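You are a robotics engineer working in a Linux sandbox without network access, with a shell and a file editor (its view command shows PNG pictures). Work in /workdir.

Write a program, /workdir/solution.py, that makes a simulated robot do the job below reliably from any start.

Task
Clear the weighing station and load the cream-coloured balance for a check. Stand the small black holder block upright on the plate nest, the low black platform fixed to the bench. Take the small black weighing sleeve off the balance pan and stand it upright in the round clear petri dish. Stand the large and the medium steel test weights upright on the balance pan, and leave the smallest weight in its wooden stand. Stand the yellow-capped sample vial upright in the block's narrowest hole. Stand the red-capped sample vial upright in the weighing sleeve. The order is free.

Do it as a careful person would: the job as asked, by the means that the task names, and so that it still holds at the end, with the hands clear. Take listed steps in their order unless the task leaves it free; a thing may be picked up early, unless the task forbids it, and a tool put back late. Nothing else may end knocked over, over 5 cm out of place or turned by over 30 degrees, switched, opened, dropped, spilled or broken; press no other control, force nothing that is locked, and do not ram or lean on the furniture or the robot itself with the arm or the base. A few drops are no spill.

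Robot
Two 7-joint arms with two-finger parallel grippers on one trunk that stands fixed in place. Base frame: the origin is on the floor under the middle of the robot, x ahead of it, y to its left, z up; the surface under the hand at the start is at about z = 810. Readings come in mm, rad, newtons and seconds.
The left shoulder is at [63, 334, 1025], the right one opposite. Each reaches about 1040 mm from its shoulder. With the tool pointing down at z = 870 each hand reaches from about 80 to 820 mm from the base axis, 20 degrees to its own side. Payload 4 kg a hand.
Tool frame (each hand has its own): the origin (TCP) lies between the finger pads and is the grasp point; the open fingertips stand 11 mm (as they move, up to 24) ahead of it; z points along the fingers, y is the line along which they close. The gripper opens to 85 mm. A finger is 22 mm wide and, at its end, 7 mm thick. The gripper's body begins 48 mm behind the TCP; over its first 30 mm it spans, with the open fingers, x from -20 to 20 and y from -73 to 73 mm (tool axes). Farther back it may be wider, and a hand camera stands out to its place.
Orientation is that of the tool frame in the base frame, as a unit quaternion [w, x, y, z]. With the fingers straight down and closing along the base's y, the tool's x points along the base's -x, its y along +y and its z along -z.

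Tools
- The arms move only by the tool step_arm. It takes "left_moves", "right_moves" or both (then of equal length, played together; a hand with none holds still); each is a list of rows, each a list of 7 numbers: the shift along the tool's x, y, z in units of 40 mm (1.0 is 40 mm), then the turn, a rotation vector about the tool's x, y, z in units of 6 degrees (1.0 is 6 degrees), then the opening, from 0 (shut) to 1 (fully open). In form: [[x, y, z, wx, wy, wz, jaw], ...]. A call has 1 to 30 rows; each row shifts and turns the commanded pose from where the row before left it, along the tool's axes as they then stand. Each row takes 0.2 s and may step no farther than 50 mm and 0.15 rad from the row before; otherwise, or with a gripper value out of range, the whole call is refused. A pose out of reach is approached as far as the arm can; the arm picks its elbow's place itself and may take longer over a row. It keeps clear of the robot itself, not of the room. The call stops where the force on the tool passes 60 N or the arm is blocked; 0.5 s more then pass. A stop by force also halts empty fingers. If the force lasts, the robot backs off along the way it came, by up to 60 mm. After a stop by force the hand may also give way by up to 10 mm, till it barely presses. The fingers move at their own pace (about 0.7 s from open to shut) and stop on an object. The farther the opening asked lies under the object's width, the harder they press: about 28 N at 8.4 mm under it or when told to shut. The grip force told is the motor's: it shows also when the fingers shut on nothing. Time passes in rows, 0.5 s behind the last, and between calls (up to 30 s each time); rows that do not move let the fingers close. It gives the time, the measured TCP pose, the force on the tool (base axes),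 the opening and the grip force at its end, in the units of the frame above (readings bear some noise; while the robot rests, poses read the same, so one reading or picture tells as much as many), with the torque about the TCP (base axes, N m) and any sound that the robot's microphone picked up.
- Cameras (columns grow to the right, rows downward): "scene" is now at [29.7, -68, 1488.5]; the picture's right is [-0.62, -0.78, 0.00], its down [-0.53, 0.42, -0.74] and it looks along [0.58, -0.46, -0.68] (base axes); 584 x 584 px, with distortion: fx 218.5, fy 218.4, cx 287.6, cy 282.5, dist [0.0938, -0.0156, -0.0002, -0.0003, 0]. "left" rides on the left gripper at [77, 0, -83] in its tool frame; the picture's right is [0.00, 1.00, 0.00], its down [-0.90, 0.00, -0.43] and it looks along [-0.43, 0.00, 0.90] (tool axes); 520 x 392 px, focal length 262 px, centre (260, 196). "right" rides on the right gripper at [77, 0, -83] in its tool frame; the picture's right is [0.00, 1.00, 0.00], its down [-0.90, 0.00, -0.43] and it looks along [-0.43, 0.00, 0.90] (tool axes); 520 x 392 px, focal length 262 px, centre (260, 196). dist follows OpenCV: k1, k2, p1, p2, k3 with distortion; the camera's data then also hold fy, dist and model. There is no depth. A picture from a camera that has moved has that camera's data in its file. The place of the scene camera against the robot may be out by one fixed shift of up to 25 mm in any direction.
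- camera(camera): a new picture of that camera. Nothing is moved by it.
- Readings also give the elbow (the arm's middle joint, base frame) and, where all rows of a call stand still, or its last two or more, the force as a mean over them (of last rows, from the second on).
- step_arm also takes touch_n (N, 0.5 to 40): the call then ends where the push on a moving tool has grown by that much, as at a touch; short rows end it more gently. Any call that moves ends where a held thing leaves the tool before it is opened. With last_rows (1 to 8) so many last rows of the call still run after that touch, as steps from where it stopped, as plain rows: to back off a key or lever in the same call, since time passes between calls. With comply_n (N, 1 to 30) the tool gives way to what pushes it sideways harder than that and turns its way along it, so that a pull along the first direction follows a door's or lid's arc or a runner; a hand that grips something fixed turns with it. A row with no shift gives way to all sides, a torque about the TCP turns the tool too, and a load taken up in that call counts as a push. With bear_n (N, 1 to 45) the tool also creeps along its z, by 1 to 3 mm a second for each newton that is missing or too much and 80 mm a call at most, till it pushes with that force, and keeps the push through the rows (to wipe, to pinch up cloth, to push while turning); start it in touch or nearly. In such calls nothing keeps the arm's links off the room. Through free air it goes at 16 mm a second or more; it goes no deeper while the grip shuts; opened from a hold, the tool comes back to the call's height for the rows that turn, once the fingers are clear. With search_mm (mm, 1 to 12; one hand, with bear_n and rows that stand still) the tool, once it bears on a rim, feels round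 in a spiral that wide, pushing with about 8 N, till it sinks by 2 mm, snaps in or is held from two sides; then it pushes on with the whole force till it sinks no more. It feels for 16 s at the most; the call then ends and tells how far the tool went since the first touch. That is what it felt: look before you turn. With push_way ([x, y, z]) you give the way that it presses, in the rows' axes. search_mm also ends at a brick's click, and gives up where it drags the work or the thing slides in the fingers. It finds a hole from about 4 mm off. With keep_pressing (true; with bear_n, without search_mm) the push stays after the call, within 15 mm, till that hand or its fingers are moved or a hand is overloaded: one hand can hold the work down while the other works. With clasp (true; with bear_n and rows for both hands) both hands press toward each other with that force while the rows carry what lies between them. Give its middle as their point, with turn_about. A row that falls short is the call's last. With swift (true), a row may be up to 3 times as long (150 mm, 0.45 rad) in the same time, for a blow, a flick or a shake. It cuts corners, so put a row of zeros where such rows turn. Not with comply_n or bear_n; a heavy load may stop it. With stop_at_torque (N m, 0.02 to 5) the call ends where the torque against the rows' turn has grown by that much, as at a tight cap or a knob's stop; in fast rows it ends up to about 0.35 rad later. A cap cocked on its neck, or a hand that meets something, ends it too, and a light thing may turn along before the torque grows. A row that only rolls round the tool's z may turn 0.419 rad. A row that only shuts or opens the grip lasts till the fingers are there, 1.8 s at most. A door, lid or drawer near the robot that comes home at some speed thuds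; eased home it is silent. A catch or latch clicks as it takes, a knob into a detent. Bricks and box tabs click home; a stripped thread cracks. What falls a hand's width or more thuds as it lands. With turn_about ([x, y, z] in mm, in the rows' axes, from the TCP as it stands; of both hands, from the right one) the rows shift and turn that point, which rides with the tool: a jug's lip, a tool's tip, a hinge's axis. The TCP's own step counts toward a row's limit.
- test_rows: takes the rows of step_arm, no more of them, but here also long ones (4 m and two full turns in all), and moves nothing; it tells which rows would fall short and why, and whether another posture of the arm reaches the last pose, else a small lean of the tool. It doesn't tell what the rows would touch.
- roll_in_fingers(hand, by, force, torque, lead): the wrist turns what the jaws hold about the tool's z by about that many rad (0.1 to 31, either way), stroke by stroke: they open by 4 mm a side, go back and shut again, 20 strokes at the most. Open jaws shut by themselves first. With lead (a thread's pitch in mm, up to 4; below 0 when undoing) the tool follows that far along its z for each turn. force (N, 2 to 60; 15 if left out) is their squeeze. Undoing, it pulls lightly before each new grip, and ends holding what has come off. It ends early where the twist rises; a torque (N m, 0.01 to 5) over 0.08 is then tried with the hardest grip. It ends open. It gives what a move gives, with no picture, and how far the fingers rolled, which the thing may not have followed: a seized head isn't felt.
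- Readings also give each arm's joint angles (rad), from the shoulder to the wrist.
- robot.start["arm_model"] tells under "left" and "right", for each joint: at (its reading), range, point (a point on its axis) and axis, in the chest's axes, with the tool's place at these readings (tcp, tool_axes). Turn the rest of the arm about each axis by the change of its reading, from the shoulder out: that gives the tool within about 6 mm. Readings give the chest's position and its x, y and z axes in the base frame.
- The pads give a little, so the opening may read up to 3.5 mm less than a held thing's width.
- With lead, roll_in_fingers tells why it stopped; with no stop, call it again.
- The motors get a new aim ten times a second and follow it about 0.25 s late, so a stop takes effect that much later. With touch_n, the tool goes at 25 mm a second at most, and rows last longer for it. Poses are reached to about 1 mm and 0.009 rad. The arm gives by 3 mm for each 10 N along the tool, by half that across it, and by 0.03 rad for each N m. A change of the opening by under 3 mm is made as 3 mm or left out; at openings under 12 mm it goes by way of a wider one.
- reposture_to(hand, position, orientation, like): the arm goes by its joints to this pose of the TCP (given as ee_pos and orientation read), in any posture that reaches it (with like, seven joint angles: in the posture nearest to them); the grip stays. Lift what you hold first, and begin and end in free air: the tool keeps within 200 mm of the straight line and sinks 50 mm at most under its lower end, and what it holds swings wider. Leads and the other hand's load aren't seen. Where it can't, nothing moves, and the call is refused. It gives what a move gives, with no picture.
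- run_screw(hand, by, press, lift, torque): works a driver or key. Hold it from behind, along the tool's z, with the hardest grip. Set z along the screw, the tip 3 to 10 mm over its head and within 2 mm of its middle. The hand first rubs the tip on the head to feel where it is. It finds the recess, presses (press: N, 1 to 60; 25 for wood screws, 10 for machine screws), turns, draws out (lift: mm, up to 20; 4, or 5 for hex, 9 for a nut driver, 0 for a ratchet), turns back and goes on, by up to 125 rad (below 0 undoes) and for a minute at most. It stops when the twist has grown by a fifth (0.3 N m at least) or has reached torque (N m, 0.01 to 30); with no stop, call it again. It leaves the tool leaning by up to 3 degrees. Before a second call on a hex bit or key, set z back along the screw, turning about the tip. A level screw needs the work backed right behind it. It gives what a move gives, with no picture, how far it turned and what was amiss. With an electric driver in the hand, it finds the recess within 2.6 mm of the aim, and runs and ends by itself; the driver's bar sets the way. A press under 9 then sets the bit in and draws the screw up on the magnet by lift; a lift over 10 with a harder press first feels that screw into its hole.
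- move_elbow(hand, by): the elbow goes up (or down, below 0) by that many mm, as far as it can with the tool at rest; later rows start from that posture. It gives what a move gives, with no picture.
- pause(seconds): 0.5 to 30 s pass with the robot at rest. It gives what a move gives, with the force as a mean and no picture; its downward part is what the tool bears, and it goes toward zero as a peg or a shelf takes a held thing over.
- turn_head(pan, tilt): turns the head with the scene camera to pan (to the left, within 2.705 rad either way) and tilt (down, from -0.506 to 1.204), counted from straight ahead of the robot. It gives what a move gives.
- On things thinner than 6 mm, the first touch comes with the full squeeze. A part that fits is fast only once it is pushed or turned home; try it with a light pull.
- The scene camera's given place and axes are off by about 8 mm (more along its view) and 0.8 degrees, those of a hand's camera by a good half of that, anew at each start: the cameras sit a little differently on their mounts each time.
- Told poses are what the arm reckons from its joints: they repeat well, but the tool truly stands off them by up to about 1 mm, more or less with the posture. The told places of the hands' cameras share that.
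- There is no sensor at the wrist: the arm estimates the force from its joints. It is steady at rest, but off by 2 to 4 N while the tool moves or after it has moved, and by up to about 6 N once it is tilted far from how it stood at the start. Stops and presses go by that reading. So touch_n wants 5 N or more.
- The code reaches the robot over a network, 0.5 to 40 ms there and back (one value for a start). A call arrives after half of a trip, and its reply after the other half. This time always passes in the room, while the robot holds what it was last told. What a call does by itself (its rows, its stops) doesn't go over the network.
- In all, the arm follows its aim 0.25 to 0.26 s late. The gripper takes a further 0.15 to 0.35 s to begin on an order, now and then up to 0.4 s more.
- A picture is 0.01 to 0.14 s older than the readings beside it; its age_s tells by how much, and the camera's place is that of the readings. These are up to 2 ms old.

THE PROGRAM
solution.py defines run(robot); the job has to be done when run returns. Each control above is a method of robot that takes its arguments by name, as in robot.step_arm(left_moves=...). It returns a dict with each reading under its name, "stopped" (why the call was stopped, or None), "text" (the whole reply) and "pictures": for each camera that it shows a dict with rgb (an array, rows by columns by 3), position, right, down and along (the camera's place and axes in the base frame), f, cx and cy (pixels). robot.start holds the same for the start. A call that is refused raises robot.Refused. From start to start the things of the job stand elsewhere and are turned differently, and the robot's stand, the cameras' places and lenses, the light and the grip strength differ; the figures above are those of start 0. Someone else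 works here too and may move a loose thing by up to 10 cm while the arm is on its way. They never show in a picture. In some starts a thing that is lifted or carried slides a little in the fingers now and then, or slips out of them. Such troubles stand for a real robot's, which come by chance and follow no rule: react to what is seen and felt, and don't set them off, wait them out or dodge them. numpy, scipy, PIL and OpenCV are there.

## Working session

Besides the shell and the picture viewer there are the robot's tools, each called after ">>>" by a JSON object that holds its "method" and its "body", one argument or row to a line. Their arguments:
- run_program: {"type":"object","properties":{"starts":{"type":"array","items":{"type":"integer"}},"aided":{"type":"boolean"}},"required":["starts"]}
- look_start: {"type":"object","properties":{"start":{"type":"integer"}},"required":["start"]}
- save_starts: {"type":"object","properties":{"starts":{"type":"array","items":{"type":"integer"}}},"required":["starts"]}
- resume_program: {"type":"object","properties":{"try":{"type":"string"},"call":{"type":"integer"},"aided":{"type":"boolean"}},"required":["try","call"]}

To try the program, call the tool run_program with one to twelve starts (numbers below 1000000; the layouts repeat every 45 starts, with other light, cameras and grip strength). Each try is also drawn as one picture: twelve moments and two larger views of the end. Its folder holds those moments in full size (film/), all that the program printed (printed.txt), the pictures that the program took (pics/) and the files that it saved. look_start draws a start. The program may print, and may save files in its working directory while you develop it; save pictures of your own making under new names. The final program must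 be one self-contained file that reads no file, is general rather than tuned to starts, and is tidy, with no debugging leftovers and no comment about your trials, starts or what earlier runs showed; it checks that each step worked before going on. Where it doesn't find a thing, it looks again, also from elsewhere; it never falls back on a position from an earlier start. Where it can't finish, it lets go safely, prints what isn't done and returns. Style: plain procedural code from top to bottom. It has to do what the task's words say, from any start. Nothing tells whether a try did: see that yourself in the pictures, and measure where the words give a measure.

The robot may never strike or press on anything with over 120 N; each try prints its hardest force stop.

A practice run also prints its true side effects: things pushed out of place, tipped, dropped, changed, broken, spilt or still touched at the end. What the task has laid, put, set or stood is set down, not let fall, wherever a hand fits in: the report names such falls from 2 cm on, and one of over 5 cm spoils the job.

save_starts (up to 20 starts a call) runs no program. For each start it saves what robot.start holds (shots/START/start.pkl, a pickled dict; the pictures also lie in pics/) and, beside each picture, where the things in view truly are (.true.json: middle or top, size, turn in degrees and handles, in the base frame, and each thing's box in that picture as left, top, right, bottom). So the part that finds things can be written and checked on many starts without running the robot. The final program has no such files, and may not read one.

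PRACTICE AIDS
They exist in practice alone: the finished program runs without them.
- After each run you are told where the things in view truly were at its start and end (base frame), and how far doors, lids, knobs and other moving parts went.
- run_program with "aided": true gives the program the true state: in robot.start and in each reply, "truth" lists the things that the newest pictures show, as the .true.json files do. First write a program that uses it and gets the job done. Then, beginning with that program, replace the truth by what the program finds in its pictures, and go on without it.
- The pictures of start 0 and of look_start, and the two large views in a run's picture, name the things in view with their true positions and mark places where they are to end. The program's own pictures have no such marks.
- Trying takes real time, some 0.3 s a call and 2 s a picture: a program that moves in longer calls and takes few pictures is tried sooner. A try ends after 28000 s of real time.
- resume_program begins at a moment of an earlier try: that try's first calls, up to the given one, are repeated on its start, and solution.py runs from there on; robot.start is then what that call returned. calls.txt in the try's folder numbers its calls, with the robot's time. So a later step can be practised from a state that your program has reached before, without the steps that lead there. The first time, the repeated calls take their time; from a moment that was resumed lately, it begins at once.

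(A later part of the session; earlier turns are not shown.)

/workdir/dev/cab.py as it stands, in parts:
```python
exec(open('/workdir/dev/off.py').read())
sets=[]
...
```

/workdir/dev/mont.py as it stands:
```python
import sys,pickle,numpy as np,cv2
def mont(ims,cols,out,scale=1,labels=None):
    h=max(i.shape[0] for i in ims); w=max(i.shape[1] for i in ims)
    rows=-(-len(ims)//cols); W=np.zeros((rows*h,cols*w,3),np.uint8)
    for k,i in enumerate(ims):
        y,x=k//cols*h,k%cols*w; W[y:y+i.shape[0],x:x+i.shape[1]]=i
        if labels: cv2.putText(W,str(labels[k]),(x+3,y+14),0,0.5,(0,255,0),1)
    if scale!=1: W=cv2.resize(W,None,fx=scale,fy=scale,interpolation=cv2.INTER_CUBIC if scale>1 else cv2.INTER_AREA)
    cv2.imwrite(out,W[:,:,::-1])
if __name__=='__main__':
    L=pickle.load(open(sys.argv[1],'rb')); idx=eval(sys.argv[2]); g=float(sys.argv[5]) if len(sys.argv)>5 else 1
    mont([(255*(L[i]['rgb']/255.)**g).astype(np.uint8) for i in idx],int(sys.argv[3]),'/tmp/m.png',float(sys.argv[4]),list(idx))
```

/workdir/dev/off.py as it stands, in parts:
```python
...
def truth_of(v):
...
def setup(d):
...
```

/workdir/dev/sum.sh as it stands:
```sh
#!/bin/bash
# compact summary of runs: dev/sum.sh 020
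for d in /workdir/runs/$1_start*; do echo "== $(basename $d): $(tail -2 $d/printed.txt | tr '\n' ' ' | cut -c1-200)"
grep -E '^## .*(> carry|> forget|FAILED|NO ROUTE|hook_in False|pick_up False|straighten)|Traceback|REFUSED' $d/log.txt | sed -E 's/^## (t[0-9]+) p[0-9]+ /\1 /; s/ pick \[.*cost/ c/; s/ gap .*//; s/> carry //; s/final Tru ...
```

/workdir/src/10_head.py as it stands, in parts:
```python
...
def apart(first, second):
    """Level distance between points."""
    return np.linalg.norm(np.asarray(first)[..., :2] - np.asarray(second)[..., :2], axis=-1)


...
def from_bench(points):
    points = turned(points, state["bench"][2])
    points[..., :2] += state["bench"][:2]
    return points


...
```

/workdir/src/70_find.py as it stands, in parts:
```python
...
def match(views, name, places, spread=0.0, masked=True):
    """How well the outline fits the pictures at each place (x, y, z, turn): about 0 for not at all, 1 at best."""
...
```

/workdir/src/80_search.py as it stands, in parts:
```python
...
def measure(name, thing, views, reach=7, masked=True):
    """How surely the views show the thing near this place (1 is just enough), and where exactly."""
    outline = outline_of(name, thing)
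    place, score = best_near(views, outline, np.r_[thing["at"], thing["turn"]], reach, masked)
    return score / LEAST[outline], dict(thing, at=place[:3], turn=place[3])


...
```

>>> {"method": "run_program", "body": {
  "starts": [42,5,8,9,10,11],
  "aided": true
}}

```text
start 42: the program ran to its end; ended at 929 s after 528 calls; force stops 0; side effects: none; picture: runs/029_start42/film.png
truly, at the start (base frame, mm): vial holder block middle [671.0, 162.0, 836.0], turned 50.0 degrees; plate nest top [786.0, -226.0, 839.0], turned 45.0 degrees; weighing sleeve top [676.0, 327.0, 871.0], turned 117.0 degrees; hundred gram test weight middle [416.0, 35.0, 829.0], turned 47.0 degrees; weighing pan top [668.0, 310.0, 868.0], turned 45.0 degrees; fifty gram test weight middle [348.0, 11.0, 825.0], turned 71.0 degrees; sample vial middle [1030.0, -14.0, 833.0], turned 104.0 degrees; holder block narrow hole top [653.0, 161.0, 835.0], turned 50.0 degrees; sample vial middle [537.0, 223.0, 833.0], turned -139.0 degrees; vial cap middle [478.0, 206.0, 946.0], turned -69.0 degrees; vial cap middle [465.0, 192.0, 946.0], turned -44.0 degrees; vial cap middle [493.0, 191.0, 946.0], turned -91.0 degrees; vial cap middle [451.0, 177.0, 946.0], turned -13.0 degrees; glass vial middle [478.0, 206.0, 926.0], turned -69.0 degrees; vial cap middle [507.0, 178.0, 946.0], turned -120.0 degrees; vial cap middle [436.0, 163.0, 946.0], turned -8.0 degrees
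truly, at the end (base frame, mm): vial holder block middle [787.0, -226.0, 865.0], turned 10.0 degrees; plate nest top [786.0, -226.0, 839.0], turned 45.0 degrees; weighing sleeve top [974.0, -166.0, 817.0], turned 104.0 degrees; petri dish top [974.0, -164.0, 814.0], turned -7.0 degrees; hundred gram test weight middle [689.0, 317.0, 887.0], turned 30.0 degrees; weighing pan top [668.0, 310.0, 867.0], turned 45.0 degrees; fifty gram test weight middle [649.0, 306.0, 882.0], turned -170.0 degrees; sample vial middle [772.0, -215.0, 887.0], turned 92.0 degrees; holder block narrow hole top [773.0, -215.0, 864.0], turned 10.0 degrees; sample vial middle [974.0, -166.0, 840.0], turned -108.0 degrees; barrier belt middle [145.0, 784.0, 928.0], its own corners [[-156.0, 1076.0, 905.0], [446.0, 492.0, 905.0], [446.0, 492.0, 955.0], [-156.0, 1076.0, 955.0]], 8% lying open; barrier belt middle [366.0, 1052.0, 929.0], its own corners [[84.0, 1323.0, 905.0], [648.0, 781.0, 905.0], [648.0, 781.0, 955.0], [84.0, 1323.0, 955.0]], 8% lying open; mains switch middle [442.0, -684.0, 862.0], turned to 90.0 degrees (shut 0.0, open 90.0)
truly, parts that move: balance calibrate key slides from 0 (shut) to 2 (open) mm: -0 at the start, -0 to -0 on the way, -0 at the end; balance power key slides from 0 (shut) to 2 (open) mm: -0 at the start, -0 to -0 on the way, -0 at the end; rear clamp jaw slides from -1 (shut) to 3 (open) mm: -1.1 at the start, -1.1 to -1.1 on the way, -1.1 at the end; emergency stop slides from 0 (shut) to 6 (open) mm: 0 at the start, 0 to 0 on the way, 0 at the end; clamp valve turns from 0 (shut) to 90 (open) degrees: 0 at the start, 0 to 0 on the way, 0 at the end; shaker run key slides from 0 (shut) to 2 (open) mm: -0 at the start, -0 to -0 on the way, -0 at the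 end; air pump switch turns from 0 (shut) to 90 (open) degrees: 0 at the start, 0 to 0 on the way, 0 at the end; front clamp jaw slides from -1 (shut) to 3 (open) mm: -1.1 at the start, -1.1 to -1.1 on the way, -1.1 at the end
Everything is in its place.
sim 929 s, cpu 86 s, 81 pictures, tries 0222111

start 5: the program ran to its end; ended at 1355 s after 768 calls; force stops 0; side effects: none; picture: runs/029_start5/film.png
truly, at the start (base frame, mm): vial holder block middle [886.0, 135.0, 836.0], turned 63.0 degrees; plate nest top [822.0, -261.0, 839.0], turned 45.0 degrees; weighing sleeve top [709.0, 295.0, 871.0], turned -173.0 degrees; petri dish top [913.0, -5.0, 814.0], turned 144.0 degrees; hundred gram test weight middle [507.0, 5.0, 829.0], turned -157.0 degrees; weighing pan top [704.0, 275.0, 868.0], turned 45.0 degrees; fifty gram test weight middle [611.0, 13.0, 825.0], turned -85.0 degrees; sample vial middle [958.0, -330.0, 833.0], turned -178.0 degrees; holder block narrow hole top [868.0, 130.0, 835.0], turned 63.0 degrees; sample vial middle [428.0, -65.0, 833.0], turned -112.0 degrees; vial cap middle [486.0, 142.0, 946.0], turned -13.0 degrees; vial cap middle [500.0, 156.0, 946.0], turned -44.0 degrees; vial cap middle [471.0, 128.0, 946.0], turned -8.0 degrees; vial cap middle [514.0, 170.0, 946.0], turned -69.0 degrees; vial cap middle [457.0, 114.0, 946.0], turned -150.0 degrees; vial cap middle [443.0, 100.0, 946.0], turned 15.0 degrees
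truly, at the end (base frame, mm): vial holder block middle [822.0, -261.0, 865.0], turned -3.0 degrees; plate nest top [822.0, -261.0, 839.0], turned 45.0 degrees; weighing sleeve top [914.0, -6.0, 817.0], turned 40.0 degrees; petri dish top [913.0, -5.0, 814.0], turned 144.0 degrees; hundred gram test weight middle [682.0, 271.0, 887.0], turned 61.0 degrees; weighing pan top [704.0, 275.0, 867.0], turned 45.0 degrees; fifty gram test weight middle [707.0, 297.0, 882.0], turned -108.0 degrees; holder block narrow hole top [810.0, -247.0, 864.0], turned -3.0 degrees; sample vial middle [914.0, -6.0, 840.0], turned -156.0 degrees; barrier belt middle [181.0, 748.0, 929.0], its own corners [[-121.0, 1040.0, 905.0], [482.0, 457.0, 905.0], [482.0, 457.0, 955.0], [-121.0, 1040.0, 955.0]], 8% lying open; barrier belt middle [401.0, 1016.0, 929.0], its own corners [[120.0, 1288.0, 905.0], [683.0, 745.0, 905.0], [683.0, 745.0, 955.0], [120.0, 1288.0, 955.0]], 8% lying open
truly, parts that move: emergency stop slides from 0 (shut) to 6 (open) mm: 0 at the start, 0 to 0 on the way, 0 at the end; rear clamp jaw slides from -1 (shut) to 3 (open) mm: -1.1 at the start, -1.1 to -1.1 on the way, -1.1 at the end; front clamp jaw slides from -1 (shut) to 3 (open) mm: -1.1 at the start, -1.1 to -1.1 on the way, -1.1 at the end; shaker run key slides from 0 (shut) to 2 (open) mm: -0 at the start, -0 to -0 on the way, -0 at the end; clamp valve turns from 0 (shut) to 90 (open) degrees: 0 at the start, 0 to 0 on the way, 0 at the end; shaker speed dial turns from -60 (shut) to 60 (open) degrees: -60 at the start, -60 to -60 on the way, -60 at the end; mains switch turns from 0 (shut) to 90 (open) degrees: 90 at the start, 90 to 90 on the way, 90 at the end; shaker heat dial turns from -60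 (shut) to 60 (open) degrees: -60 at the start, -60 to -60 on the way, -60 at the end
Everything is in its place.
sim 1355 s, cpu 87 s, 113 pictures, tries 0212712

start 8: the program ran to its end; ended at 1013 s after 598 calls; force stops 0; side effects: none; picture: runs/029_start8/film.png
truly, at the start (base frame, mm): vial holder block middle [809.0, -618.0, 836.0], turned -90.0 degrees; plate nest top [446.0, -766.0, 839.0], turned 0.0 degrees; weighing sleeve top [766.0, -324.0, 871.0], turned -79.0 degrees; petri dish top [580.0, -769.0, 814.0], turned -113.0 degrees; hundred gram test weight middle [349.0, -256.0, 829.0], turned -101.0 degrees; weighing pan top [742.0, -303.0, 868.0], turned 0.0 degrees; fifty gram test weight middle [361.0, -202.0, 825.0], turned 27.0 degrees; sample vial middle [697.0, -765.0, 833.0], turned -132.0 degrees; holder block narrow hole top [822.0, -605.0, 835.0], turned -90.0 degrees; sample vial middle [482.0, -421.0, 833.0], turned 145.0 degrees; vial cap middle [454.0, -303.0, 946.0], turned 52.0 degrees; vial cap middle [474.0, -303.0, 946.0], turned 152.0 degrees; glass vial middle [437.0, -649.0, 962.0], turned 30.0 degrees; vial cap middle [494.0, -303.0, 946.0], turned -162.0 degrees; vial cap middle [434.0, -283.0, 946.0], turned 145.0 degrees; vial cap middle [454.0, -283.0, 946.0], turned -90.0 degrees
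truly, at the end (base frame, mm): vial holder block middle [447.0, -766.0, 865.0], turned -49.0 degrees; plate nest top [446.0, -766.0, 839.0], turned 0.0 degrees; weighing sleeve top [580.0, -770.0, 817.0], turned -177.0 degrees; petri dish top [580.0, -769.0, 814.0], turned -113.0 degrees; hundred gram test weight middle [723.0, -292.0, 887.0], turned -32.0 degrees; weighing pan top [742.0, -303.0, 867.0], turned 0.0 degrees; fifty gram test weight middle [760.0, -291.0, 882.0], turned 127.0 degrees; sample vial middle [449.0, -748.0, 887.0], turned -55.0 degrees; holder block narrow hole top [449.0, -748.0, 864.0], turned -49.0 degrees; sample vial middle [580.0, -770.0, 840.0], turned -3.0 degrees; emergency stop middle [135.0, -769.0, 899.0], slid to 0.0 (shut 0.0, open 6.0); clamp valve middle [132.0, -845.0, 862.0], turned to 0.0 degrees (shut 0.0, open 90.0); air pump switch middle [72.0, -845.0, 862.0], turned to 0.0 degrees (shut 0.0, open 90.0); shaker run key middle [6.0, -767.0, 876.0], slid to -0.0 (shut 0.0, open 2.0); glass vial middle [437.0, -649.0, 962.0], turned 30.0 degrees; shaker heat dial middle [7.0, -846.0, 862.0], turned to -60.0 degrees (shut -60.0, open 60.0)
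truly, parts that move: rear clamp jaw slides from -1 (shut) to 3 (open) mm: -1.1 at the start, -1.1 to -1.1 on the way, -1.1 at the end; front clamp jaw slides from -1 (shut) to 3 (open) mm: -1.1 at the start, -1.1 to -1.1 on the way, -1.1 at the end; emergency stop slides from 0 (shut) to 6 (open) mm: 0 at the start, 0 to 0 on the way, 0 at the end; clamp valve turns from 0 (shut) to 90 (open) degrees: 0 at the start, 0 to 0 on the way, 0 at the end; air pump switch turns from 0 (shut) to 90 (open) degrees: 0 at the start, 0 to 0 on the way, 0 at the end; shaker run key slides from 0 (shut) to 2 (open) mm: -0 at the start, -0 to -0 on the way, -0 at the end; shaker heat dial turns from -60 (shut) to 60 (open) degrees: -60 at the start, -60 to -60 on the way, -60 at the end; balance calibrate key slides from 0 (shut) to 2 (open) mm: -0 at the start, -0 to -0 on the way, -0 at the end
Everything is in its place.
sim 1014 s, cpu 77 s, 98 pictures, tries 0222111

start 9: the program ran to its end; ended at 616 s after 383 calls; force stops 0; side effects: none; picture: runs/029_start9/film.png
truly, at the start (base frame, mm): vial holder block middle [634.0, -365.0, 836.0], turned -158.0 degrees; plate nest top [446.0, -716.0, 839.0], turned 0.0 degrees; weighing sleeve top [713.0, -253.0, 871.0], turned -26.0 degrees; petri dish top [505.0, -810.0, 814.0], turned 131.0 degrees; hundred gram test weight middle [336.0, -522.0, 829.0], turned -106.0 degrees; weighing pan top [742.0, -253.0, 868.0], turned 0.0 degrees; fifty gram test weight middle [506.0, -350.0, 825.0], turned -131.0 degrees; holder block narrow hole top [651.0, -373.0, 835.0], turned -158.0 degrees; sample vial middle [332.0, -449.0, 833.0], turned 110.0 degrees; glass vial middle [437.0, -599.0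, 962.0], turned 30.0 degrees; vial cap middle [534.0, -193.0, 946.0], turned -114.0 degrees; vial cap middle [514.0, -193.0, 946.0], turned -89.0 degrees; vial cap middle [494.0, -193.0, 946.0], turned -58.0 degrees; rear clamp jaw middle [437.0, -577.0, 925.0], slid to -1.1 (shut -1.0, open 3.0); vial cap middle [474.0, -193.0, 946.0], turned -53.0 degrees; vial cap middle [534.0, -213.0, 946.0], turned -136.0 degrees
truly, at the end (base frame, mm): vial holder block middle [448.0, -715.0, 865.0], turned -137.0 degrees; plate nest top [446.0, -716.0, 839.0], turned 0.0 degrees; weighing sleeve top [504.0, -812.0, 817.0], turned -50.0 degrees; petri dish top [505.0, -810.0, 814.0], turned 131.0 degrees; hundred gram test weight middle [724.0, -260.0, 887.0], turned -124.0 degrees; weighing pan top [742.0, -253.0, 867.0], turned 0.0 degrees; fifty gram test weight middle [760.0, -260.0, 882.0], turned -122.0 degrees; sample vial middle [467.0, -716.0, 887.0], turned -3.0 degrees; holder block narrow hole top [466.0, -716.0, 864.0], turned -137.0 degrees; sample vial middle [504.0, -811.0, 840.0], turned 166.0 degrees; emergency stop middle [135.0, -719.0, 899.0], slid to 0.0 (shut 0.0, open 6.0); clamp valve middle [132.0, -795.0, 862.0], turned to 0.0 degrees (shut 0.0, open 90.0); air pump switch middle [72.0, -795.0, 862.0], turned to 0.0 degrees (shut 0.0, open 90.0); sample vial middle [240.0, -915.0, 836.0], turned -12.0 degrees; shaker heat dial middle [7.0, -796.0, 862.0], turned to -60.0 degrees (shut -60.0, open 60.0); shaker run key middle [6.0, -717.0, 876.0], slid to -0.0 (shut 0.0, open 2.0)
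truly, parts that move: rear clamp jaw slides from -1 (shut) to 3 (open) mm: -1.1 at the start, -1.1 to -1.1 on the way, -1.1 at the end; front clamp jaw slides from -1 (shut) to 3 (open) mm: -1.1 at the start, -1.1 to -1.1 on the way, -1.1 at the end; emergency stop slides from 0 (shut) to 6 (open) mm: 0 at the start, 0 to 0 on the way, 0 at the end; clamp valve turns from 0 (shut) to 90 (open) degrees: 0 at the start, 0 to 0 on the way, 0 at the end; air pump switch turns from 0 (shut) to 90 (open) degrees: 0 at the start, 0 to 0 on the way, 0 at the end; shaker heat dial turns from -60 (shut) to 60 (open) degrees: -60 at the start, -60 to -60 on the way, -60 at the end; shaker run key slides from 0 (shut) to 2 (open) mm: -0 at the start, -0 to -0 on the way, -0 at the end; balance calibrate key slides from 0 (shut) to 2 (open) mm: -0 at the start, -0 to -0 on the way, -0 at the end
Everything is in its place.
sim 616 s, cpu 63 s, 64 pictures, tries 0111212

start 10: the program ran to its end; ended at 922 s after 533 calls; force stops 0; side effects: none; picture: runs/029_start10/film.png
truly, at the start (base frame, mm): vial holder block middle [764.0, -190.0, 836.0], turned 72.0 degrees; plate nest top [786.0, -296.0, 839.0], turned 45.0 degrees; weighing sleeve top [652.0, 238.0, 871.0], turned 113.0 degrees; petri dish top [964.0, 21.0, 814.0], turned -57.0 degrees; hundred gram test weight middle [533.0, 28.0, 829.0], turned 174.0 degrees; weighing pan top [668.0, 240.0, 868.0], turned 45.0 degrees; fifty gram test weight middle [344.0, 3.0, 825.0], turned -2.0 degrees; sample vial middle [773.0, -97.0, 833.0], turned 42.0 degrees; holder block narrow hole top [748.0, -198.0, 835.0], turned 72.0 degrees; sample vial middle [526.0, -214.0, 833.0], turned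 103.0 degrees; vial cap middle [465.0, 121.0, 946.0], turned -44.0 degrees; vial cap middle [478.0, 135.0, 946.0], turned -69.0 degrees; vial cap middle [451.0, 107.0, 946.0], turned -13.0 degrees; vial cap middle [436.0, 93.0, 946.0], turned -8.0 degrees; vial cap middle [493.0, 121.0, 946.0], turned -91.0 degrees; vial cap middle [422.0, 78.0, 946.0], turned -150.0 degrees
truly, at the end (base frame, mm): vial holder block middle [786.0, -295.0, 865.0], turned 93.0 degrees; plate nest top [786.0, -296.0, 839.0], turned 45.0 degrees; weighing sleeve top [965.0, 19.0, 817.0], turned 52.0 degrees; petri dish top [964.0, 21.0, 814.0], turned -57.0 degrees; hundred gram test weight middle [672.0, 261.0, 887.0], turned 131.0 degrees; weighing pan top [668.0, 240.0, 867.0], turned 45.0 degrees; fifty gram test weight middle [647.0, 235.0, 882.0], turned 38.0 degrees; sample vial middle [773.0, -308.0, 887.0], turned 49.0 degrees; holder block narrow hole top [773.0, -308.0, 864.0], turned 93.0 degrees; sample vial middle [965.0, 20.0, 840.0], turned 126.0 degrees; barrier belt middle [145.0, 713.0, 929.0], its own corners [[-156.0, 1005.0, 905.0], [447.0, 421.0, 905.0], [447.0, 421.0, 955.0], [-156.0, 1005.0, 955.0]], 8% lying open; barrier belt middle [366.0, 981.0, 929.0], its own corners [[84.0, 1252.0, 905.0], [648.0, 710.0, 905.0], [648.0, 710.0, 955.0], [84.0, 1252.0, 955.0]], 8% lying open; mains switch middle [442.0, -755.0, 862.0], turned to 90.0 degrees (shut 0.0, open 90.0)
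truly, parts that move: balance power key slides from 0 (shut) to 2 (open) mm: -0 at the start, -0 to -0 on the way, -0 at the end; shaker run key slides from 0 (shut) to 2 (open) mm: -0 at the start, -0 to -0 on the way, -0 at the end; mains switch turns from 0 (shut) to 90 (open) degrees: 90 at the start, 90 to 90 on the way, 90 at the end; shaker speed dial turns from -60 (shut) to 60 (open) degrees: -60 at the start, -60 to -60 on the way, -60 at the end; emergency stop slides from 0 (shut) to 6 (open) mm: 0 at the start, 0 to 0 on the way, 0 at the end; shaker heat dial turns from -60 (shut) to 60 (open) degrees: -60 at the start, -60 to -60 on the way, -60 at the end; air pump switch turns from 0 (shut) to 90 (open) degrees: 0 at the start, 0 to 0 on the way, 0 at the end; front clamp jaw slides from -1 (shut) to 3 (open) mm: -1.1 at the start, -1.1 to -1 on the way, -1.1 at the end
Everything is in its place.
sim 922 s, cpu 72 s, 83 pictures, tries 0132111

start 11: the program ran to its end; ended at 998 s after 564 calls; force stops 0; side effects: none; picture: runs/029_start11/film.png
truly, at the start (base frame, mm): vial holder block middle [617.0, -614.0, 836.0], turned 177.0 degrees; plate nest top [396.0, -716.0, 839.0], turned 0.0 degrees; weighing sleeve top [675.0, -241.0, 871.0], turned 75.0 degrees; petri dish top [707.0, -759.0, 814.0], turned -21.0 degrees; hundred gram test weight middle [248.0, -219.0, 829.0], turned -65.0 degrees; weighing pan top [692.0, -253.0, 868.0], turned 0.0 degrees; fifty gram test weight middle [344.0, -480.0, 825.0], turned 104.0 degrees; sample vial middle [287.0, -759.0, 833.0], turned 172.0 degrees; holder block narrow hole top [629.0, -628.0, 835.0], turned 177.0 degrees; sample vial middle [313.0, -567.0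, 833.0], turned -110.0 degrees; vial cap middle [384.0, -193.0, 946.0], turned -30.0 degrees; vial cap middle [404.0, -193.0, 946.0], turned 165.0 degrees; vial cap middle [424.0, -193.0, 946.0], turned -53.0 degrees; glass vial middle [384.0, -193.0, 926.0], turned -30.0 degrees; vial cap middle [444.0, -193.0, 946.0], turned -58.0 degrees; glass vial middle [404.0, -193.0, 926.0], turned 165.0 degrees
truly, at the end (base frame, mm): vial holder block middle [398.0, -716.0, 865.0], turned -41.0 degrees; plate nest top [396.0, -716.0, 839.0], turned 0.0 degrees; weighing sleeve top [707.0, -758.0, 817.0], turned 64.0 degrees; petri dish top [707.0, -759.0, 814.0], turned -21.0 degrees; hundred gram test weight middle [709.0, -243.0, 887.0], turned 14.0 degrees; weighing pan top [692.0, -253.0, 867.0], turned 0.0 degrees; fifty gram test weight middle [674.0, -261.0, 882.0], turned 154.0 degrees; sample vial middle [398.0, -698.0, 887.0], turned -81.0 degrees; holder block narrow hole top [398.0, -698.0, 864.0], turned -41.0 degrees; sample vial middle [707.0, -758.0, 840.0], turned -170.0 degrees; emergency stop middle [85.0, -719.0, 899.0], slid to 0.0 (shut 0.0, open 6.0); clamp valve middle [82.0, -795.0, 862.0], turned to 0.0 degrees (shut 0.0, open 90.0); glass vial middle [387.0, -599.0, 962.0], turned 30.0 degrees; air pump switch middle [22.0, -795.0, 862.0], turned to 0.0 degrees (shut 0.0, open 90.0); sample vial middle [190.0, -915.0, 836.0], turned -12.0 degrees; sample vial middle [230.0, -915.0, 836.0], turned 19.0 degrees
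truly, parts that move: rear clamp jaw slides from -1 (shut) to 3 (open) mm: -1.1 at the start, -1.1 to -1.1 on the way, -1.1 at the end; front clamp jaw slides from -1 (shut) to 3 (open) mm: -1.1 at the start, -1.1 to -1.1 on the way, -1.1 at the end; clamp valve turns from 0 (shut) to 90 (open) degrees: 0 at the start, 0 to 0 on the way, 0 at the end; air pump switch turns from 0 (shut) to 90 (open) degrees: 0 at the start, 0 to 0 on the way, 0 at the end; emergency stop slides from 0 (shut) to 6 (open) mm: 0 at the start, 0 to 0 on the way, 0 at the end; balance calibrate key slides from 0 (shut) to 2 (open) mm: -0 at the start, -0 to -0 on the way, -0 at the end; balance tare key slides from 0 (shut) to 2 (open) mm: -0 at the start, -0 to -0 on the way, -0 at the end; balance power key slides from 0 (shut) to 2 (open) mm: -0 at the start, -0 to -0 on the way, -0 at the end
Everything is in its place.
sim 998 s, cpu 130 s, 96 pictures, tries 0211121
```

```bash
cd /workdir && dev/sum.sh 029; grep -h "laid\|skip" runs/029_*/log.txt | cut -c1-200; dev/lt 029_start5 150 1400 | grep -v "measure\|sure" | cut -c1-150 | head -90
```

```text
== 029_start10: Everything is in its place. sim 922 s, cpu 72 s, 83 pictures, tries 0132111 
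t216 > forget red vial;t298 > forget yellow vial;t316 red vial left c 3.86 ASIDE;t349 < pick_up False 23.90;t349 > forget red vial;t391 yellow vial right c 4.08 ASIDE;t445 red vial right c 4.55 ASIDE;t495 sleeve right c 1.51 ;t552 large weight right c 0.38 ;t596 medium weight left c 0.41 ;t661 block right c 4.13 ;t717 yellow vial right c 0.51 ;t753 < hook_in False 15.53;t790 red vial left c 1.19 ;
== 029_start11: Everything is in its place. sim 998 s, cpu 130 s, 96 pictures, tries 0211121 
t184 > straighten_arm left;t258 > forget block;t466 > straighten_arm left;t489 > forget medium weight;t532 block right c 3.67 ASIDE;t584 > forget block;t596 medium weight right c 6.33 ASIDE;t658 sleeve right c 0.06 ;t704 large weight left c 0.62 ;t761 red vial right c 0.67 ;t831 block right c 0.04 ;t867 yellow vial right c 0.69 ;t917 medium weight right c 0.21 ;
== 029_start42: Everything is in its place. sim 929 s, cpu 86 s, 81 pictures, tries 0222111 
t180 > forget large weight;t180 < pick_up False 36.00;t228 TRAVEL FAILED right [795.5,-27.0,865.7,151.6,-36.0] [34;t247 > forget medium weight;t285 yellow vial left c 8.17 ASIDE;t350 sleeve right c 0.95 ;t409 > straighten_arm right;t432 > forget dish;t478 large weight left c 0.24 ;t529 medium weight left c 0.29 ;t578 block right c 1.66 ;t619 TRAVEL FAILED right [773.5,-238.6,919.0,48.3,30.0] [650;t630 block right c 0.04 ;t681 yellow vial right c 0.51 ;t736 red vial left c 12.32 ASIDE;t792 red vial right c 0.75 ;
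== 029_start5: Everything is in its place. sim 1355 s, cpu 87 s, 113 pictures, tries 0212712 
t195 NO ROUTE right [949.7,-326.8,878.9,-20.0,54.2] [883.0,-;t201 > straighten_arm right;t225 > forget yellow vial;t316 > forget sleeve;t396 yellow vial right c 4.23 ASIDE;t461 sleeve left c 4.56 ASIDE;t529 medium weight left c 0.29 ;t574 large weight right c 0.76 ;t614 TRAVEL FAILED right [676.1,265.6,930.2,44.0,38.0] [605.;t635 large weight right c 9.91 ASIDE;t674 > forget large weight;t700 large weight left c 3.77 ASIDE;t766 sleeve right c 0.58 ;t832 red vial left c 1.34 ;t915 block left c 3.26 ASIDE;t958 block right c 0.15 ;t1014 yellow vial right c 0.50 ;t1069 large weight left c 0.09 ;t1105 TRAVEL FAILED left [677.7,268.1,930.1,34.6,22.0] [520.;t1133 large weight left c 10.17 ASIDE;t1174 > forget large weight;t1190 large weight left c 4.29 ASIDE;t1235 large weight left c 0.05 ;
== 029_start8: Everything is in its place. sim 1014 s, cpu 77 s, 98 pictures, tries 0222111 
t314 > forget block;t430 > forget yellow vial;t507 > forget red vial;t527 yellow vial right c 3.95 ASIDE;t579 block right c 3.97 ASIDE;t635 > forget block;t650 red vial right c 4.30 ASIDE;t700 sleeve right c 0.07 ;t744 medium weight right c 1.85 ;t794 large weight right c 0.99 ;t838 block right c 0.02 ;t875 red vial right c 0.05 ;t924 yellow vial right c 0.54 ;
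== 029_start9: Everything is in its place. sim 616 s, cpu 63 s, 64 pictures, tries 0111212 
t162 > forget sleeve;t192 sleeve right c 4.03 ASIDE;t236 block right c 0.13 ;t280 yellow vial right c 0.54 ;t334 medium weight right c 0.66 ;t378 large weight left c 0.49 ;t407 > forget large weight;t407 < pick_up False 36.40;t407 > forget large weight;t432 sleeve right c 0.04 ;t480 red vial right c 0.94 ;t535 large weight right c 0.24 ;
## t216 p29 laid red vial {'name': 'sample vial', 'centre': [780.0, 74.0, 817.0], 'size': [15.0, 15.0, 46.0], 'yaw': -53.0, 'tilt': 90, 'foot_top_z': [809.0, 826.0]}
## t298 p36 laid yellow vial {'name': 'sample vial', 'centre': [630.0, -278.0, 817.0], 'size': [15.0, 15.0, 46.0], 'yaw': 13.0, 'tilt': 90, 'foot_top_z': [809.0, 826.0]}
## t258 p29 laid block {'name': 'vial holder block', 'centre': [548.0, -645.0, 835.0], 'size': [46.0, 51.0, 53.0], 'yaw': 157.0, 'tilt': 90, 'foot_top_z': [810.0, 861.0]}
## t425 p53 skip large weight
## t489 p56 laid medium weight {'name': 'fifty gram test weight', 'centre': [303.0, -504.0, 819.0], 'size': [18.0, 18.0, 30.0], 'yaw': -14.0, 'tilt': 90, 'foot_top_z': [808.0, 830.0]}
## t180 p26 skip large weight
## t247 p29 laid medium weight {'name': 'fifty gram test weight', 'centre': [353.0, -17.0, 825.0], 'size': [18.0, 18.0, 30.0], 'yaw': 96.0, 'tilt': 0, 'foot_top_z': [810.0, 840.0]}
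## t160 p24 skip block
## t225 p27 laid yellow vial {'name': 'sample vial', 'centre': [918.0, -148.0, 817.0], 'size': [15.0, 15.0, 46.0], 'yaw': -108.0, 'tilt': 90, 'foot_top_z': [807.0, 828.0]}
## t316 p34 laid sleeve {'name': 'weighing sleeve', 'top': [803.0, 32.0, 822.0], 'size': [16.0, 16.0], 'yaw': -153.0}
## t314 p35 laid block {'name': 'vial holder block', 'centre': [691.0, -486.0, 835.0], 'size': [46.0, 51.0, 53.0], 'yaw': 174.0, 'tilt': 90, 'foot_top_z': [810.0, 861.0]}
## t430 p48 laid yellow vial {'name': 'sample vial', 'centre': [544.0, -647.0, 817.0], 'size': [15.0, 15.0, 46.0], 'yaw': -23.0, 'tilt': 90, 'foot_top_z': [807.0, 828.0]}
## t507 p55 laid red vial {'name': 'sample vial', 'centre': [355.0, -643.0, 817.0], 'size': [15.0, 15.0, 46.0], 'yaw': -18.0, 'tilt': 90, 'foot_top_z': [807.0, 828.0]}
## t112 p20 skip red vial
## t162 p23 laid sleeve {'name': 'weighing sleeve', 'top': [645.0, -546.0, 822.0], 'size': [16.0, 16.0], 'yaw': 168.0}
t160 p24 < identify sleeve True
t160 p24 skip block
t195 p26 < pick_up True 14.10
t195 p26 NO ROUTE right [949.7,-326.8,878.9,-20.0,54.2] [883.0,-129.6,864.2,162.6,-36.0]
t201 p26 > straighten_arm right
t221 p26 < touch_down 15.99
t225 p27 laid yellow vial {'name': 'sample vial', 'centre': [918.0, -148.0, 817.0], 'size': [15.0, 15.0, 46.0], 'yaw': -108.0, 'tilt': 90, 'foot_top_z
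t225 p27 > forget yellow vial
t225 p27 > search_around [147.3,9.7,825.0] ['yellow vial']
t262 p31 < identify yellow vial True
t295 p33 < pick_up True 19.20
t312 p33 < touch_down 12.09
t316 p34 laid sleeve {'name': 'weighing sleeve', 'top': [803.0, 32.0, 822.0], 'size': [16.0, 16.0], 'yaw': -153.0}
t316 p34 > forget sleeve
t316 p34 > search_around [193.4,218.3,825.0] ['sleeve']
t396 p40 < identify sleeve True
t396 p40 > carry yellow vial right pick [904.5,-144.0,835.5,-18.4,54.0] place [755.5,-59.3,846.0,150.2,-36.0] cost 4.23 final False gap 24.00
t433 p42 < pick_up True 14.40
t455 p42 < touch_down 2.14
t461 p43 < set_down yellow vial held False 24.30
t461 p43 > carry sleeve left pick [791.6,56.6,837.1,-63.4,46.0] place [767.3,16.5,839.7,105.3,-44.0] cost 4.56 final False gap 28.50
t499 p45 < pick_up True 19.80
t524 p45 < touch_down 2.16
t529 p46 < set_down sleeve held False 28.80
t529 p46 > carry medium weight left pick [604.6,11.4,842.3,10.0,30.0] place [701.0,297.6,900.3,-13.0,30.0] cost 0.29 final True gap 32.00
t554 p48 < pick_up True 17.90
t568 p48 < touch_down -1.91
t574 p49 < set_down medium weight held False 32.30
t574 p49 > carry large weight right pick [508.3,-2.7,843.7,96.8,38.0] place [676.1,265.6,901.7,44.0,38.0] cost 0.76 final True gap 36.00
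t610 p51 < pick_up True 21.80
t614 p51 TRAVEL FAILED right [676.1,265.6,930.2,44.0,38.0] [605.7,7.9,951.9,64.4,37.5]
t614 p51 < set_down large weight held True 0.00
t616 p51 > search_around [36.7,340.9,825.0] ['large weight']
t635 p55 < identify large weight True
t635 p55 > carry large weight right pick [554.4,8.8,837.0,-0.4,0.0] place [594.4,-33.0,837.0,29.1,0.0] cost 9.91 final False gap 31.00
t652 p57 < pick_up True 21.80
t669 p57 < touch_down 0.10
t674 p58 > forget large weight
t674 p58 < set_down large weight held False 31.70
t674 p58 > search_around [-0.0,320.0,825.0] ['large weight']
t700 p64 < identify large weight True
t700 p64 > carry large weight left pick [583.9,-38.6,838.2,27.7,38.0] place [513.1,-46.6,842.0,-128.1,-52.0] cost 3.77 final False gap 31.00
t738 p66 < pick_up True 21.80
t761 p66 < touch_down 1.24
t766 p67 < set_down large weight held False 30.70
t766 p67 > carry sleeve right pick [763.1,4.6,841.6,-15.0,46.0] place [905.4,-6.4,845.6,20.9,46.0] cost 0.58 final True gap 33.50
t808 p69 < pick_up True 19.80
t827 p70 < touch_down 0.20
t832 p71 < set_down sleeve held False 33.30
t832 p71 > carry red vial left pick [419.9,-68.4,860.6,23.0,46.0] place [905.2,-1.4,867.6,-21.4,46.0] cost 1.34 final True gap 29.00
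t871 p73 < pick_up True 14.70
t901 p74 < hook_in True -5.73
t909 p74 < touch_down 0.07
t915 p75 < set_down red vial held False 29.10
t915 p75 > carry block left pick [879.9,139.1,860.7,-25.9,38.0] place [766.3,78.8,860.7,-49.9,38.0] cost 3.26 final False gap 55.00
t932 p77 < pick_up True 46.10
t952 p77 < touch_down 0.35
t958 p78 < set_down block held False 55.00
t958 p78 > carry block right pick [765.7,70.7,861.3,40.5,30.0] place [814.8,-258.6,890.3,-4.7,30.0] cost 0.15 final True gap 65.00
t991 p80 < pick_up True 51.20
t1009 p80 < touch_down 4.01
t1014 p81 < set_down block held False 65.30
t1014 p81 > carry yellow vial right pick [765.8,-70.9,867.3,20.2,30.0] place [804.5,-245.6,921.3,6.5,30.0] cost 0.50 final True gap 29.00
t1032 p83 < pick_up True 14.40
t1055 p84 < hook_in True -5.40
t1064 p84 < touch_down 0.20
t1069 p85 < set_down yellow vial held False 29.10
t1069 p85 > carry large weight left pick [522.4,-28.3,844.4,-17.6,22.0] place [677.8,268.2,902.4,34.6,22.0] cost 0.09 final True gap 36.00
t1103 p87 < pick_up True 21.80
t1105 p87 TRAVEL FAILED left [677.7,268.1,930.1,34.6,22.0] [520.5,-30.9,919.8,-17.6,21.5]
t1105 p87 < set_down large weight held True 0.00
t1108 p87 > search_around [-50.5,373.6,825.0] ['large weight']
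t1133 p93 < identify large weight True
t1133 p93 > carry large weight left pick [536.6,-1.6,837.0,-111.0,0.0] place [488.3,-68.5,837.0,-42.9,0.0] cost 10.17 final False gap 31.00
t1154 p95 < pick_up True 21.80
t1169 p95 < touch_down 0.20
t1174 p96 > forget large weight
t1174 p96 < set_down large weight held False 31.70
t1174 p96 > search_around [-100.0,370.0,825.0] ['large weight']
t1190 p100 < identify large weight True
t1190 p100 > carry large weight left pick [482.4,-62.9,838.9,-43.1,22.0] place [577.3,-179.6,837.8,-163.3,-68.0] cost 4.29 final False gap 31.00
t1207 p102 < pick_up True 21.80
t1230 p102 < touch_down 0.50
t1235 p103 < set_down large weight held False 30.70
t1235 p103 > carry large weight left pick [589.4,-167.4,844.4,-43.2,22.0] place [677.8,268.2,902.4,34.6,22.0] cost 0.05 final True gap 36.00
t1259 p105 < pick_up True 22.10
t1275 p105 < touch_down -2.30
t1281 p106 < set_down large weight held False 35.50
t1281 p106 > check_work
```

```bash
cd /workdir && dev/lt 029_start11 255 430 | cut -c1-150 | head -70; echo; dev/lt 029_start10 316 395 | cut -c1-150; awk '/t316 p.* > carry/,/pick_up False/' runs/029_start10/log.txt | grep -v "^##" | cut -c1-200 | tail -8
```

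```text
t258 p29 laid block {'name': 'vial holder block', 'centre': [548.0, -645.0, 835.0], 'size': [46.0, 51.0, 53.0], 'yaw': 157.0, 'tilt': 90, 'foot_top_z'
t258 p29 > forget block
t258 p29 > search_around [150.2,69.9,825.0] ['block']
t280 p33 lying block v2 sure 0.25 bench [150.8,72.2,810.0] shift [1.0,2.4] err[12.6,100.4] tilt 90 dturn -74.4 
t286 p35 lying block v2 sure 0.25 bench [150.3,72.2,810.0] shift [0.5,2.4] err[12.1,100.4] tilt 90 dturn 105.6 
t286 p35 < identify block False
t392 p49 lying block v2 sure 1.66 bench [138.3,-28.6,810.0] shift [0.4,-0.4] err[0.3,-0.5] tilt 90 dturn 90.6 
t425 p53 < identify block True
t425 p53 skip large weight

t316 p40 lying yellow vial v2 sure 1.99 bench [-97.4,122.7,810.0] shift [0.1,-0.1] err[0.6,0.5] tilt 90 
t316 p40 < identify yellow vial True
t316 p40 > carry red vial left pick [769.7,66.2,837.1,37.1,46.0] place [720.4,25.5,845.0,-143.4,-44.0] cost 3.86 final False gap 24.00
t349 p42 < pick_up False 23.90
t349 p42 > forget red vial
t349 p42 > search_around [256.2,265.0,825.0] ['red vial']
t367 p46 lying red vial v2 sure 1.34 bench [348.2,301.4,810.0] shift [0.2,0.1] err[-0.6,-0.6] tilt 90 
t391 p48 lying red vial v4 sure 1.56 bench [348.1,301.5,810.0] shift [-0.1,0.0] err[-0.8,-0.6] tilt 90 
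t391 p48 < identify red vial True
t391 p48 > carry yellow vial right pick [633.3,-289.2,837.1,-77.2,-46.0] place [718.2,-97.0,845.0,-21.5,44.0] cost 4.08 final False gap 24.00
189 step l 10 t332.8 [518.3,131.8,1199.2] F [-1.0,0.3,0.3] gap 23.7 0.1 q [0.3,0.4,-0.2,0.9,0.1,1.7,-0.0]  
190 step l 14 t336.1 [733.5,38.7,905.6] F [-0.8,-2.2,1.1] gap 23.7 0.0 q [0.8,1.0,0.4,0.9,0.5,1.0,-1.6]  
193 step l 14 t340.6 [770.4,66.5,859.4] F [-1.6,-1.4,-0.3] gap 23.7 0.0 q [0.8,1.1,0.4,0.9,0.5,1.0,-1.6]  
196 step l 2 t342.6 [770.4,66.7,859.4] F [-3.0,-1.6,1.1] gap 23.7 0.1 q [0.8,1.1,0.4,0.9,0.5,1.0,-1.6]  
197 step l 7 t344.5 [769.1,65.8,836.8] F [-2.2,-2.6,3.3] gap 23.7 0.0 q [0.8,1.2,0.4,0.9,0.5,0.9,-1.6]  
198 step l 4 t346.3 [769.1,65.8,836.7] F [-2.2,-2.4,3.5] gap 0.0 31.6 q [0.8,1.2,0.4,0.9,0.5,0.9,-1.6]  
199 step l 4 t348.2 [769.1,65.8,836.7] F [-2.5,-2.3,3.5] gap 23.9 0.1 q [0.8,1.2,0.4,0.9,0.5,0.9,-1.6]  
200 step l 3 t349.4 [769.1,65.8,859.2] F [-1.9,-1.1,0.3] gap 23.9 0.1 q [0.8,1.1,0.4,0.9,0.5,1.0,-1.6]  
```

View /workdir/runs/029_start5/film.png

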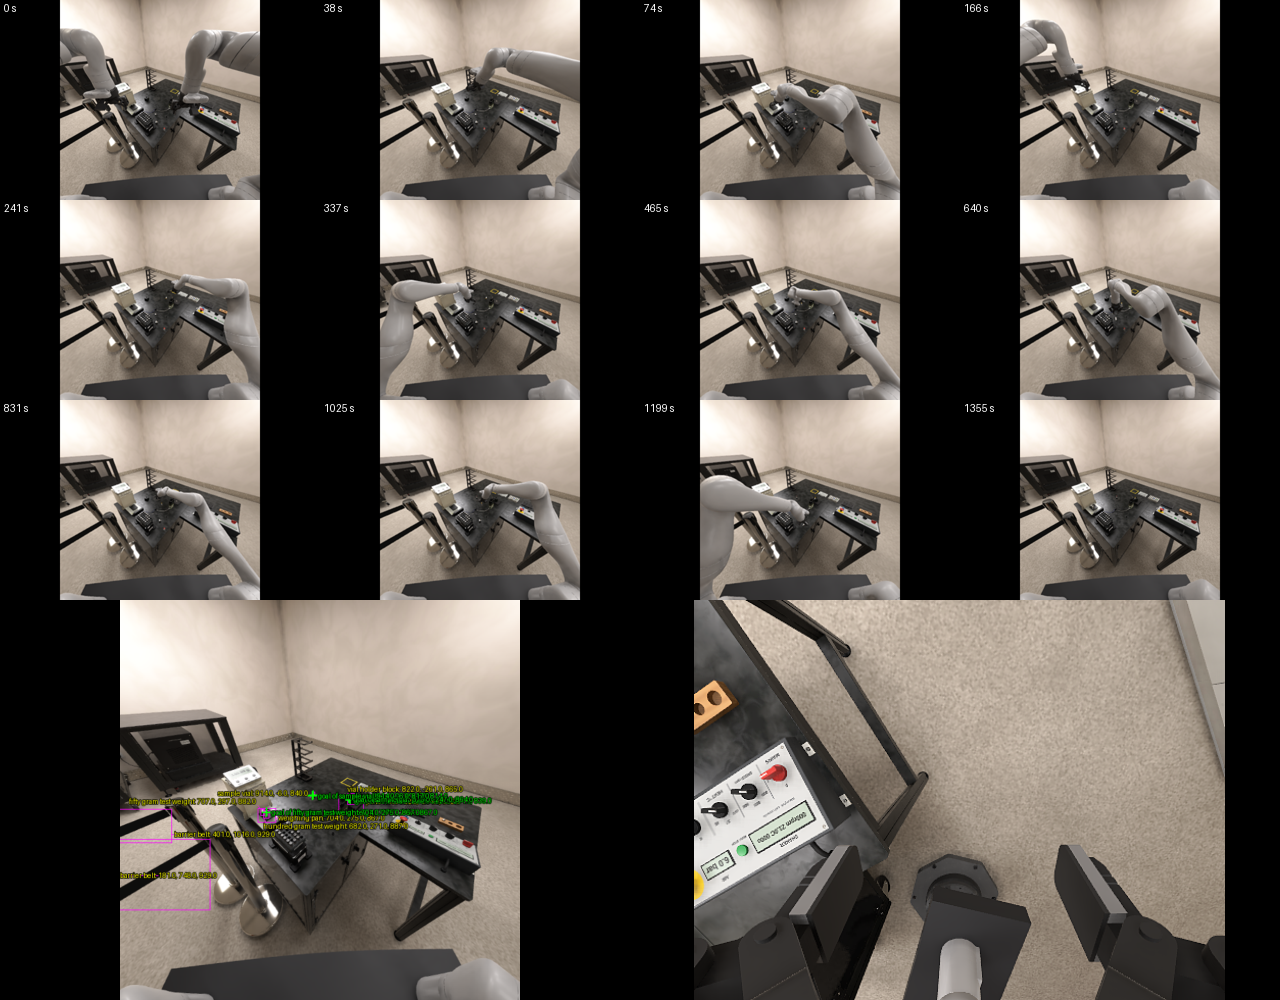

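```bash
cd /workdir && grep "measure" runs/029_start5/log.txt | tail -7 | cut -c1-150; cat > /tmp/a.py <<'E'
exec(open('/workdir/dev/off.py').read())
import re
for d in sorted(glob.glob('/workdir/runs/02[3-9]_start*')):
    if not os.path.exists(d+'/log.txt'): continue
    log=open(d+'/log.txt').read().split('\n'); last={}; jobs=[]
    for l in log:
        m=re.match(r'## t\d+ p(\d+) +measure (lying |flat )?(\w+( \w+)?) views \d+ r \d sure (\S+) bench \[(\S+)\]',l)
        if m and ' r 7 ' in l: last[m[3].replace(' views','')]=(bool(m[2]),eval(m[6]))
        m=re.match(r'## t\d+ p(\d+) > carry (.*) (left|right) pick \[(\S+)\] place \[(\S+)\]',l)
        if m and last.get(m[2],(0,))[0]: jobs.append((int(m[1]),m[2],last[m[2]][1]))
    if not jobs: continue
    V=setup(d)
    for p,name,b in jobs:
        out=[]
        for v in V[p+1:p+3]:
            best=max((measure(name,dict(at=from_bench(b),turn=t,lying=True),[v],2)[0],t) for t in range(0,360,18)); out.append('%.2f'%best[0])
        T=truth_of(V[p+1]).get(name)
        print(d[-11:],name,*out,'moved %.0f'%apart(T,from_bench(b)) if T is not None else 'unseen',flush=True)
E
sed -i '1a import os' /tmp/a.py; timeout 550 python3 /tmp/a.py
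```

```text
## t1313 p108   measure dish views 2 r 7 sure 2.02 bench [245.4,115.3,810.0] shift [2.0,0.1] err[-0.4,1.0] 
## t1313 p108   measure red vial views 2 r 7 sure 2.64 bench [244.7,112.7,817.0] shift [-0.6,-0.4] err[-0.0,-0.3] 
## t1313 p108   measure filled sleeve views 2 r 7 sure 1.44 bench [245.2,113.0,814.0] shift [0.0,-1.2] err[0.1,0.2] 
## t1321 p110   measure filled block views 2 r 7 sure 2.06 bench [-0.7,-1.2,839.0] shift [0.2,-0.9] err[-0.8,0.5] dturn -0.6 
## t1321 p110   measure yellow vial views 2 r 7 sure 2.81 bench [1.2,16.5,864.0] shift [0.1,-0.2] err[-1.0,0.3] 
## t1347 p112   measure large weight views 2 r 7 sure 1.76 bench [277.5,473.3,868.0] shift [-0.2,0.0] err[-0.0,0.6] 
## t1347 p112   measure medium weight views 2 r 7 sure 2.18 bench [311.4,473.9,868.0] shift [-2.1,-0.4] err[-1.5,-0.9] 
/025_start0 yellow vial 1.59 1.79 unseen
025_start14 yellow vial 1.75 1.61 unseen
025_start14 yellow vial 1.70 1.59 unseen
/027_start2 large weight 1.71 1.53 moved 1
/027_start2 large weight 1.68 1.48 moved 2
/027_start2 large weight 1.40 1.63 moved 1
/027_start2 large weight 1.33 1.42 moved 1
/027_start6 large weight 1.98 1.93 moved 1
028_start19 large weight 1.32 0.92 moved 1
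028_start42 medium weight 1.47 0.75 moved 1
029_start10 red vial 1.34 0.20 unseen
029_start10 yellow vial 1.55 1.25 moved 481
029_start10 red vial 1.30 1.38 unseen
029_start11 block 1.54 1.54 moved 1
029_start11 medium weight 1.22 0.95 moved 0
029_start11 block 0.65 0.84 moved 53
/029_start5 yellow vial 1.67 1.77 unseen
/029_start5 sleeve 1.74 1.26 moved 8
/029_start5 large weight 1.56 1.58 moved 2
/029_start5 large weight 1.28 1.45 moved 1
/029_start5 large weight 1.45 1.49 moved 2
/029_start5 large weight 1.85 1.53 moved 1
/029_start8 yellow vial 0.76 1.03 unseen
/029_start8 block 1.40 1.52 moved 1
/029_start8 red vial 1.45 1.06 unseen
/029_start8 block 0.42 0.42 moved 56
/029_start9 sleeve 1.60 1.23 moved 7
```

```bash
cd /workdir && dev/lt 028_start39 270 310; dev/lt 029_start42 405 478;  dev/lt 028_start3 90 290 | cut -c1-130; grep -h "measure dish views 1" runs/02[789]*/log.txt | awk '{printf "%s ", $11}'
```

```text
t278 p32 < touch_down 0.14
t284 p33 sleeve v1 sure 1.75 bench [254.9,-55.0,814.0] shift [-0.5,0.1] err[-0.6,0.1] 
t284 p33 dish v1 sure 0.91 bench [253.9,-54.4,810.0] shift [-1.6,-0.1] err[-0.8,-0.2] 
t284 p33 > forget dish
t284 p33 < set_down sleeve held False 33.40
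t284 p33 > search_around [255.1,-55.4,825.0] ['dish']
t310 p37 dish v2 sure 1.80 bench [254.2,-54.0,810.0] shift [-0.2,0.0] err[-0.8,0.3] 
t310 p37 < identify dish True
t310 p37 yellow vial v2 sure 3.01 bench [251.2,71.0,810.0] shift [0.1,0.4] err[0.6,0.4] 
t310 p37 sleeve v2 sure 2.10 bench [255.2,-55.2,814.0] shift [0.4,0.1] err[-0.3,0.2] 
t310 p37 > carry medium weight left pick [543.9,-20.0,842.3,44.7,30.0] place [680.5,246.4,900.3,-7.7,30.0] cost 0.59 final True gap 32.00
t409 p43 > straighten_arm right
t427 p43 < touch_down 0.11
t432 p44 sleeve v1 sure 1.65 bench [174.2,-90.2,814.0] shift [-1.6,-1.5] err[0.2,-0.6] 
t432 p44 dish v1 sure 0.92 bench [176.5,-90.4,810.0] shift [0.1,0.0] err[1.0,-0.1] 
t432 p44 > forget dish
t432 p44 < set_down sleeve held False 33.20
t432 p44 > search_around [176.4,-90.3,825.0] ['dish']
t453 p48 dish v2 sure 1.52 bench [175.9,-88.7,810.0] shift [-1.9,1.5] err[-0.6,0.7] 
t478 p50 dish v4 sure 1.40 bench [175.9,-91.5,810.0] shift [2.0,-2.0] err[1.4,-1.3] 
t478 p50 < identify dish True
t478 p50 sleeve v2 sure 1.92 bench [174.7,-90.0,814.0] shift [0.2,0.5] err[0.5,-0.1] 
t478 p50 > carry large weight left pick [449.4,-55.3,844.3,5.8,30.0] place [682.3,318.2,902.3,-11.2,30.0] cost 0.24 final True gap 36.00
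t109 p22 dish v4 sure 0.95 bench [63.8,300.6,810.0] shift [2.2,3.6] err[-366.2,-63.6] 
t137 p24 dish v2 sure 0.69 bench [26.0,-292.3,810.0] shift [-7.1,-6.9] err[25.8,-509.9] 
t137 p24 < identify dish False
t137 p24 < identify block True
t137 p24 < identify red vial True
t137 p24 < identify yellow vial True
t137 p24 < identify large weight True
t176 p26 medium weight v2 sure 1.96 bench [-142.2,460.9,810.0] shift [-1.2,-1.0] err[-0.2,0.4] 
t176 p26 < identify medium weight True
t206 p28 sleeve v2 sure 1.78 bench [292.4,461.3,868.0] shift [0.0,-0.6] err[0.1,0.7] 
t206 p28 < identify sleeve True
t289 p42 dish v2 sure 2.13 bench [368.8,87.8,810.0] shift [-0.8,-0.2] err[0.0,1.2] 
t289 p42 < identify dish True
t289 p42 > carry sleeve left pick [666.1,301.2,898.0,78.2,54.0] place [976.6,102.5,844.0,-13.9,54.0] cost 1.48 final True gap 33.5
1.72 0.92 0.86 1.00 2.35 2.17 2.11 1.07 0.95 0.90 2.38 2.04 2.64 1.40 1.21 1.40 1.26 2.53 1.79 2.66 1.40 1.37 1.28 1.24 3.04 2.85 2.18 1.05 1.07 1.11 1.03 2.58 2.68 2.28 0.99 0.98 0.99 0.89 1.80 2.29 2.09 1.22 1.01 1.15 1.88 1.89 2.45 1.36 0.88 1.32 0.92 3.03 2.77 2.18 1.02 0.93 1.97 2.38 2.70 1.21 1.36 1.42 1.40 3.12 2.86 2.35 0.90 1.02 1.06 1.07 2.43 2.75 0.96 0.90 0.90 0.89 1.62 0.90 0.96 0.96 0.86 1.93 1.37 1.82 1.03 0.94 1.00 0.98 1.70 0.91 2.26 0.88 0.93 0.98 1.87 2.50 1.69 0.87 1.61 1.19 2.12 0.92 1.06 1.08 1.08 2.37 1.97 1.99 1.15 1.15 1.08 0.94 1.87 1.36 1.79 0.99 0.89 0.87 2.37 2.48 1.66 1.69 0.92 1.53 1.12 0.96 0.88 0.91 1.63 1.51 1.20 0.86 0.87 1.09 0.98 1.78 1.77 2.58 1.34 1.40 1.37 1.18 3.27 2.77 
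```

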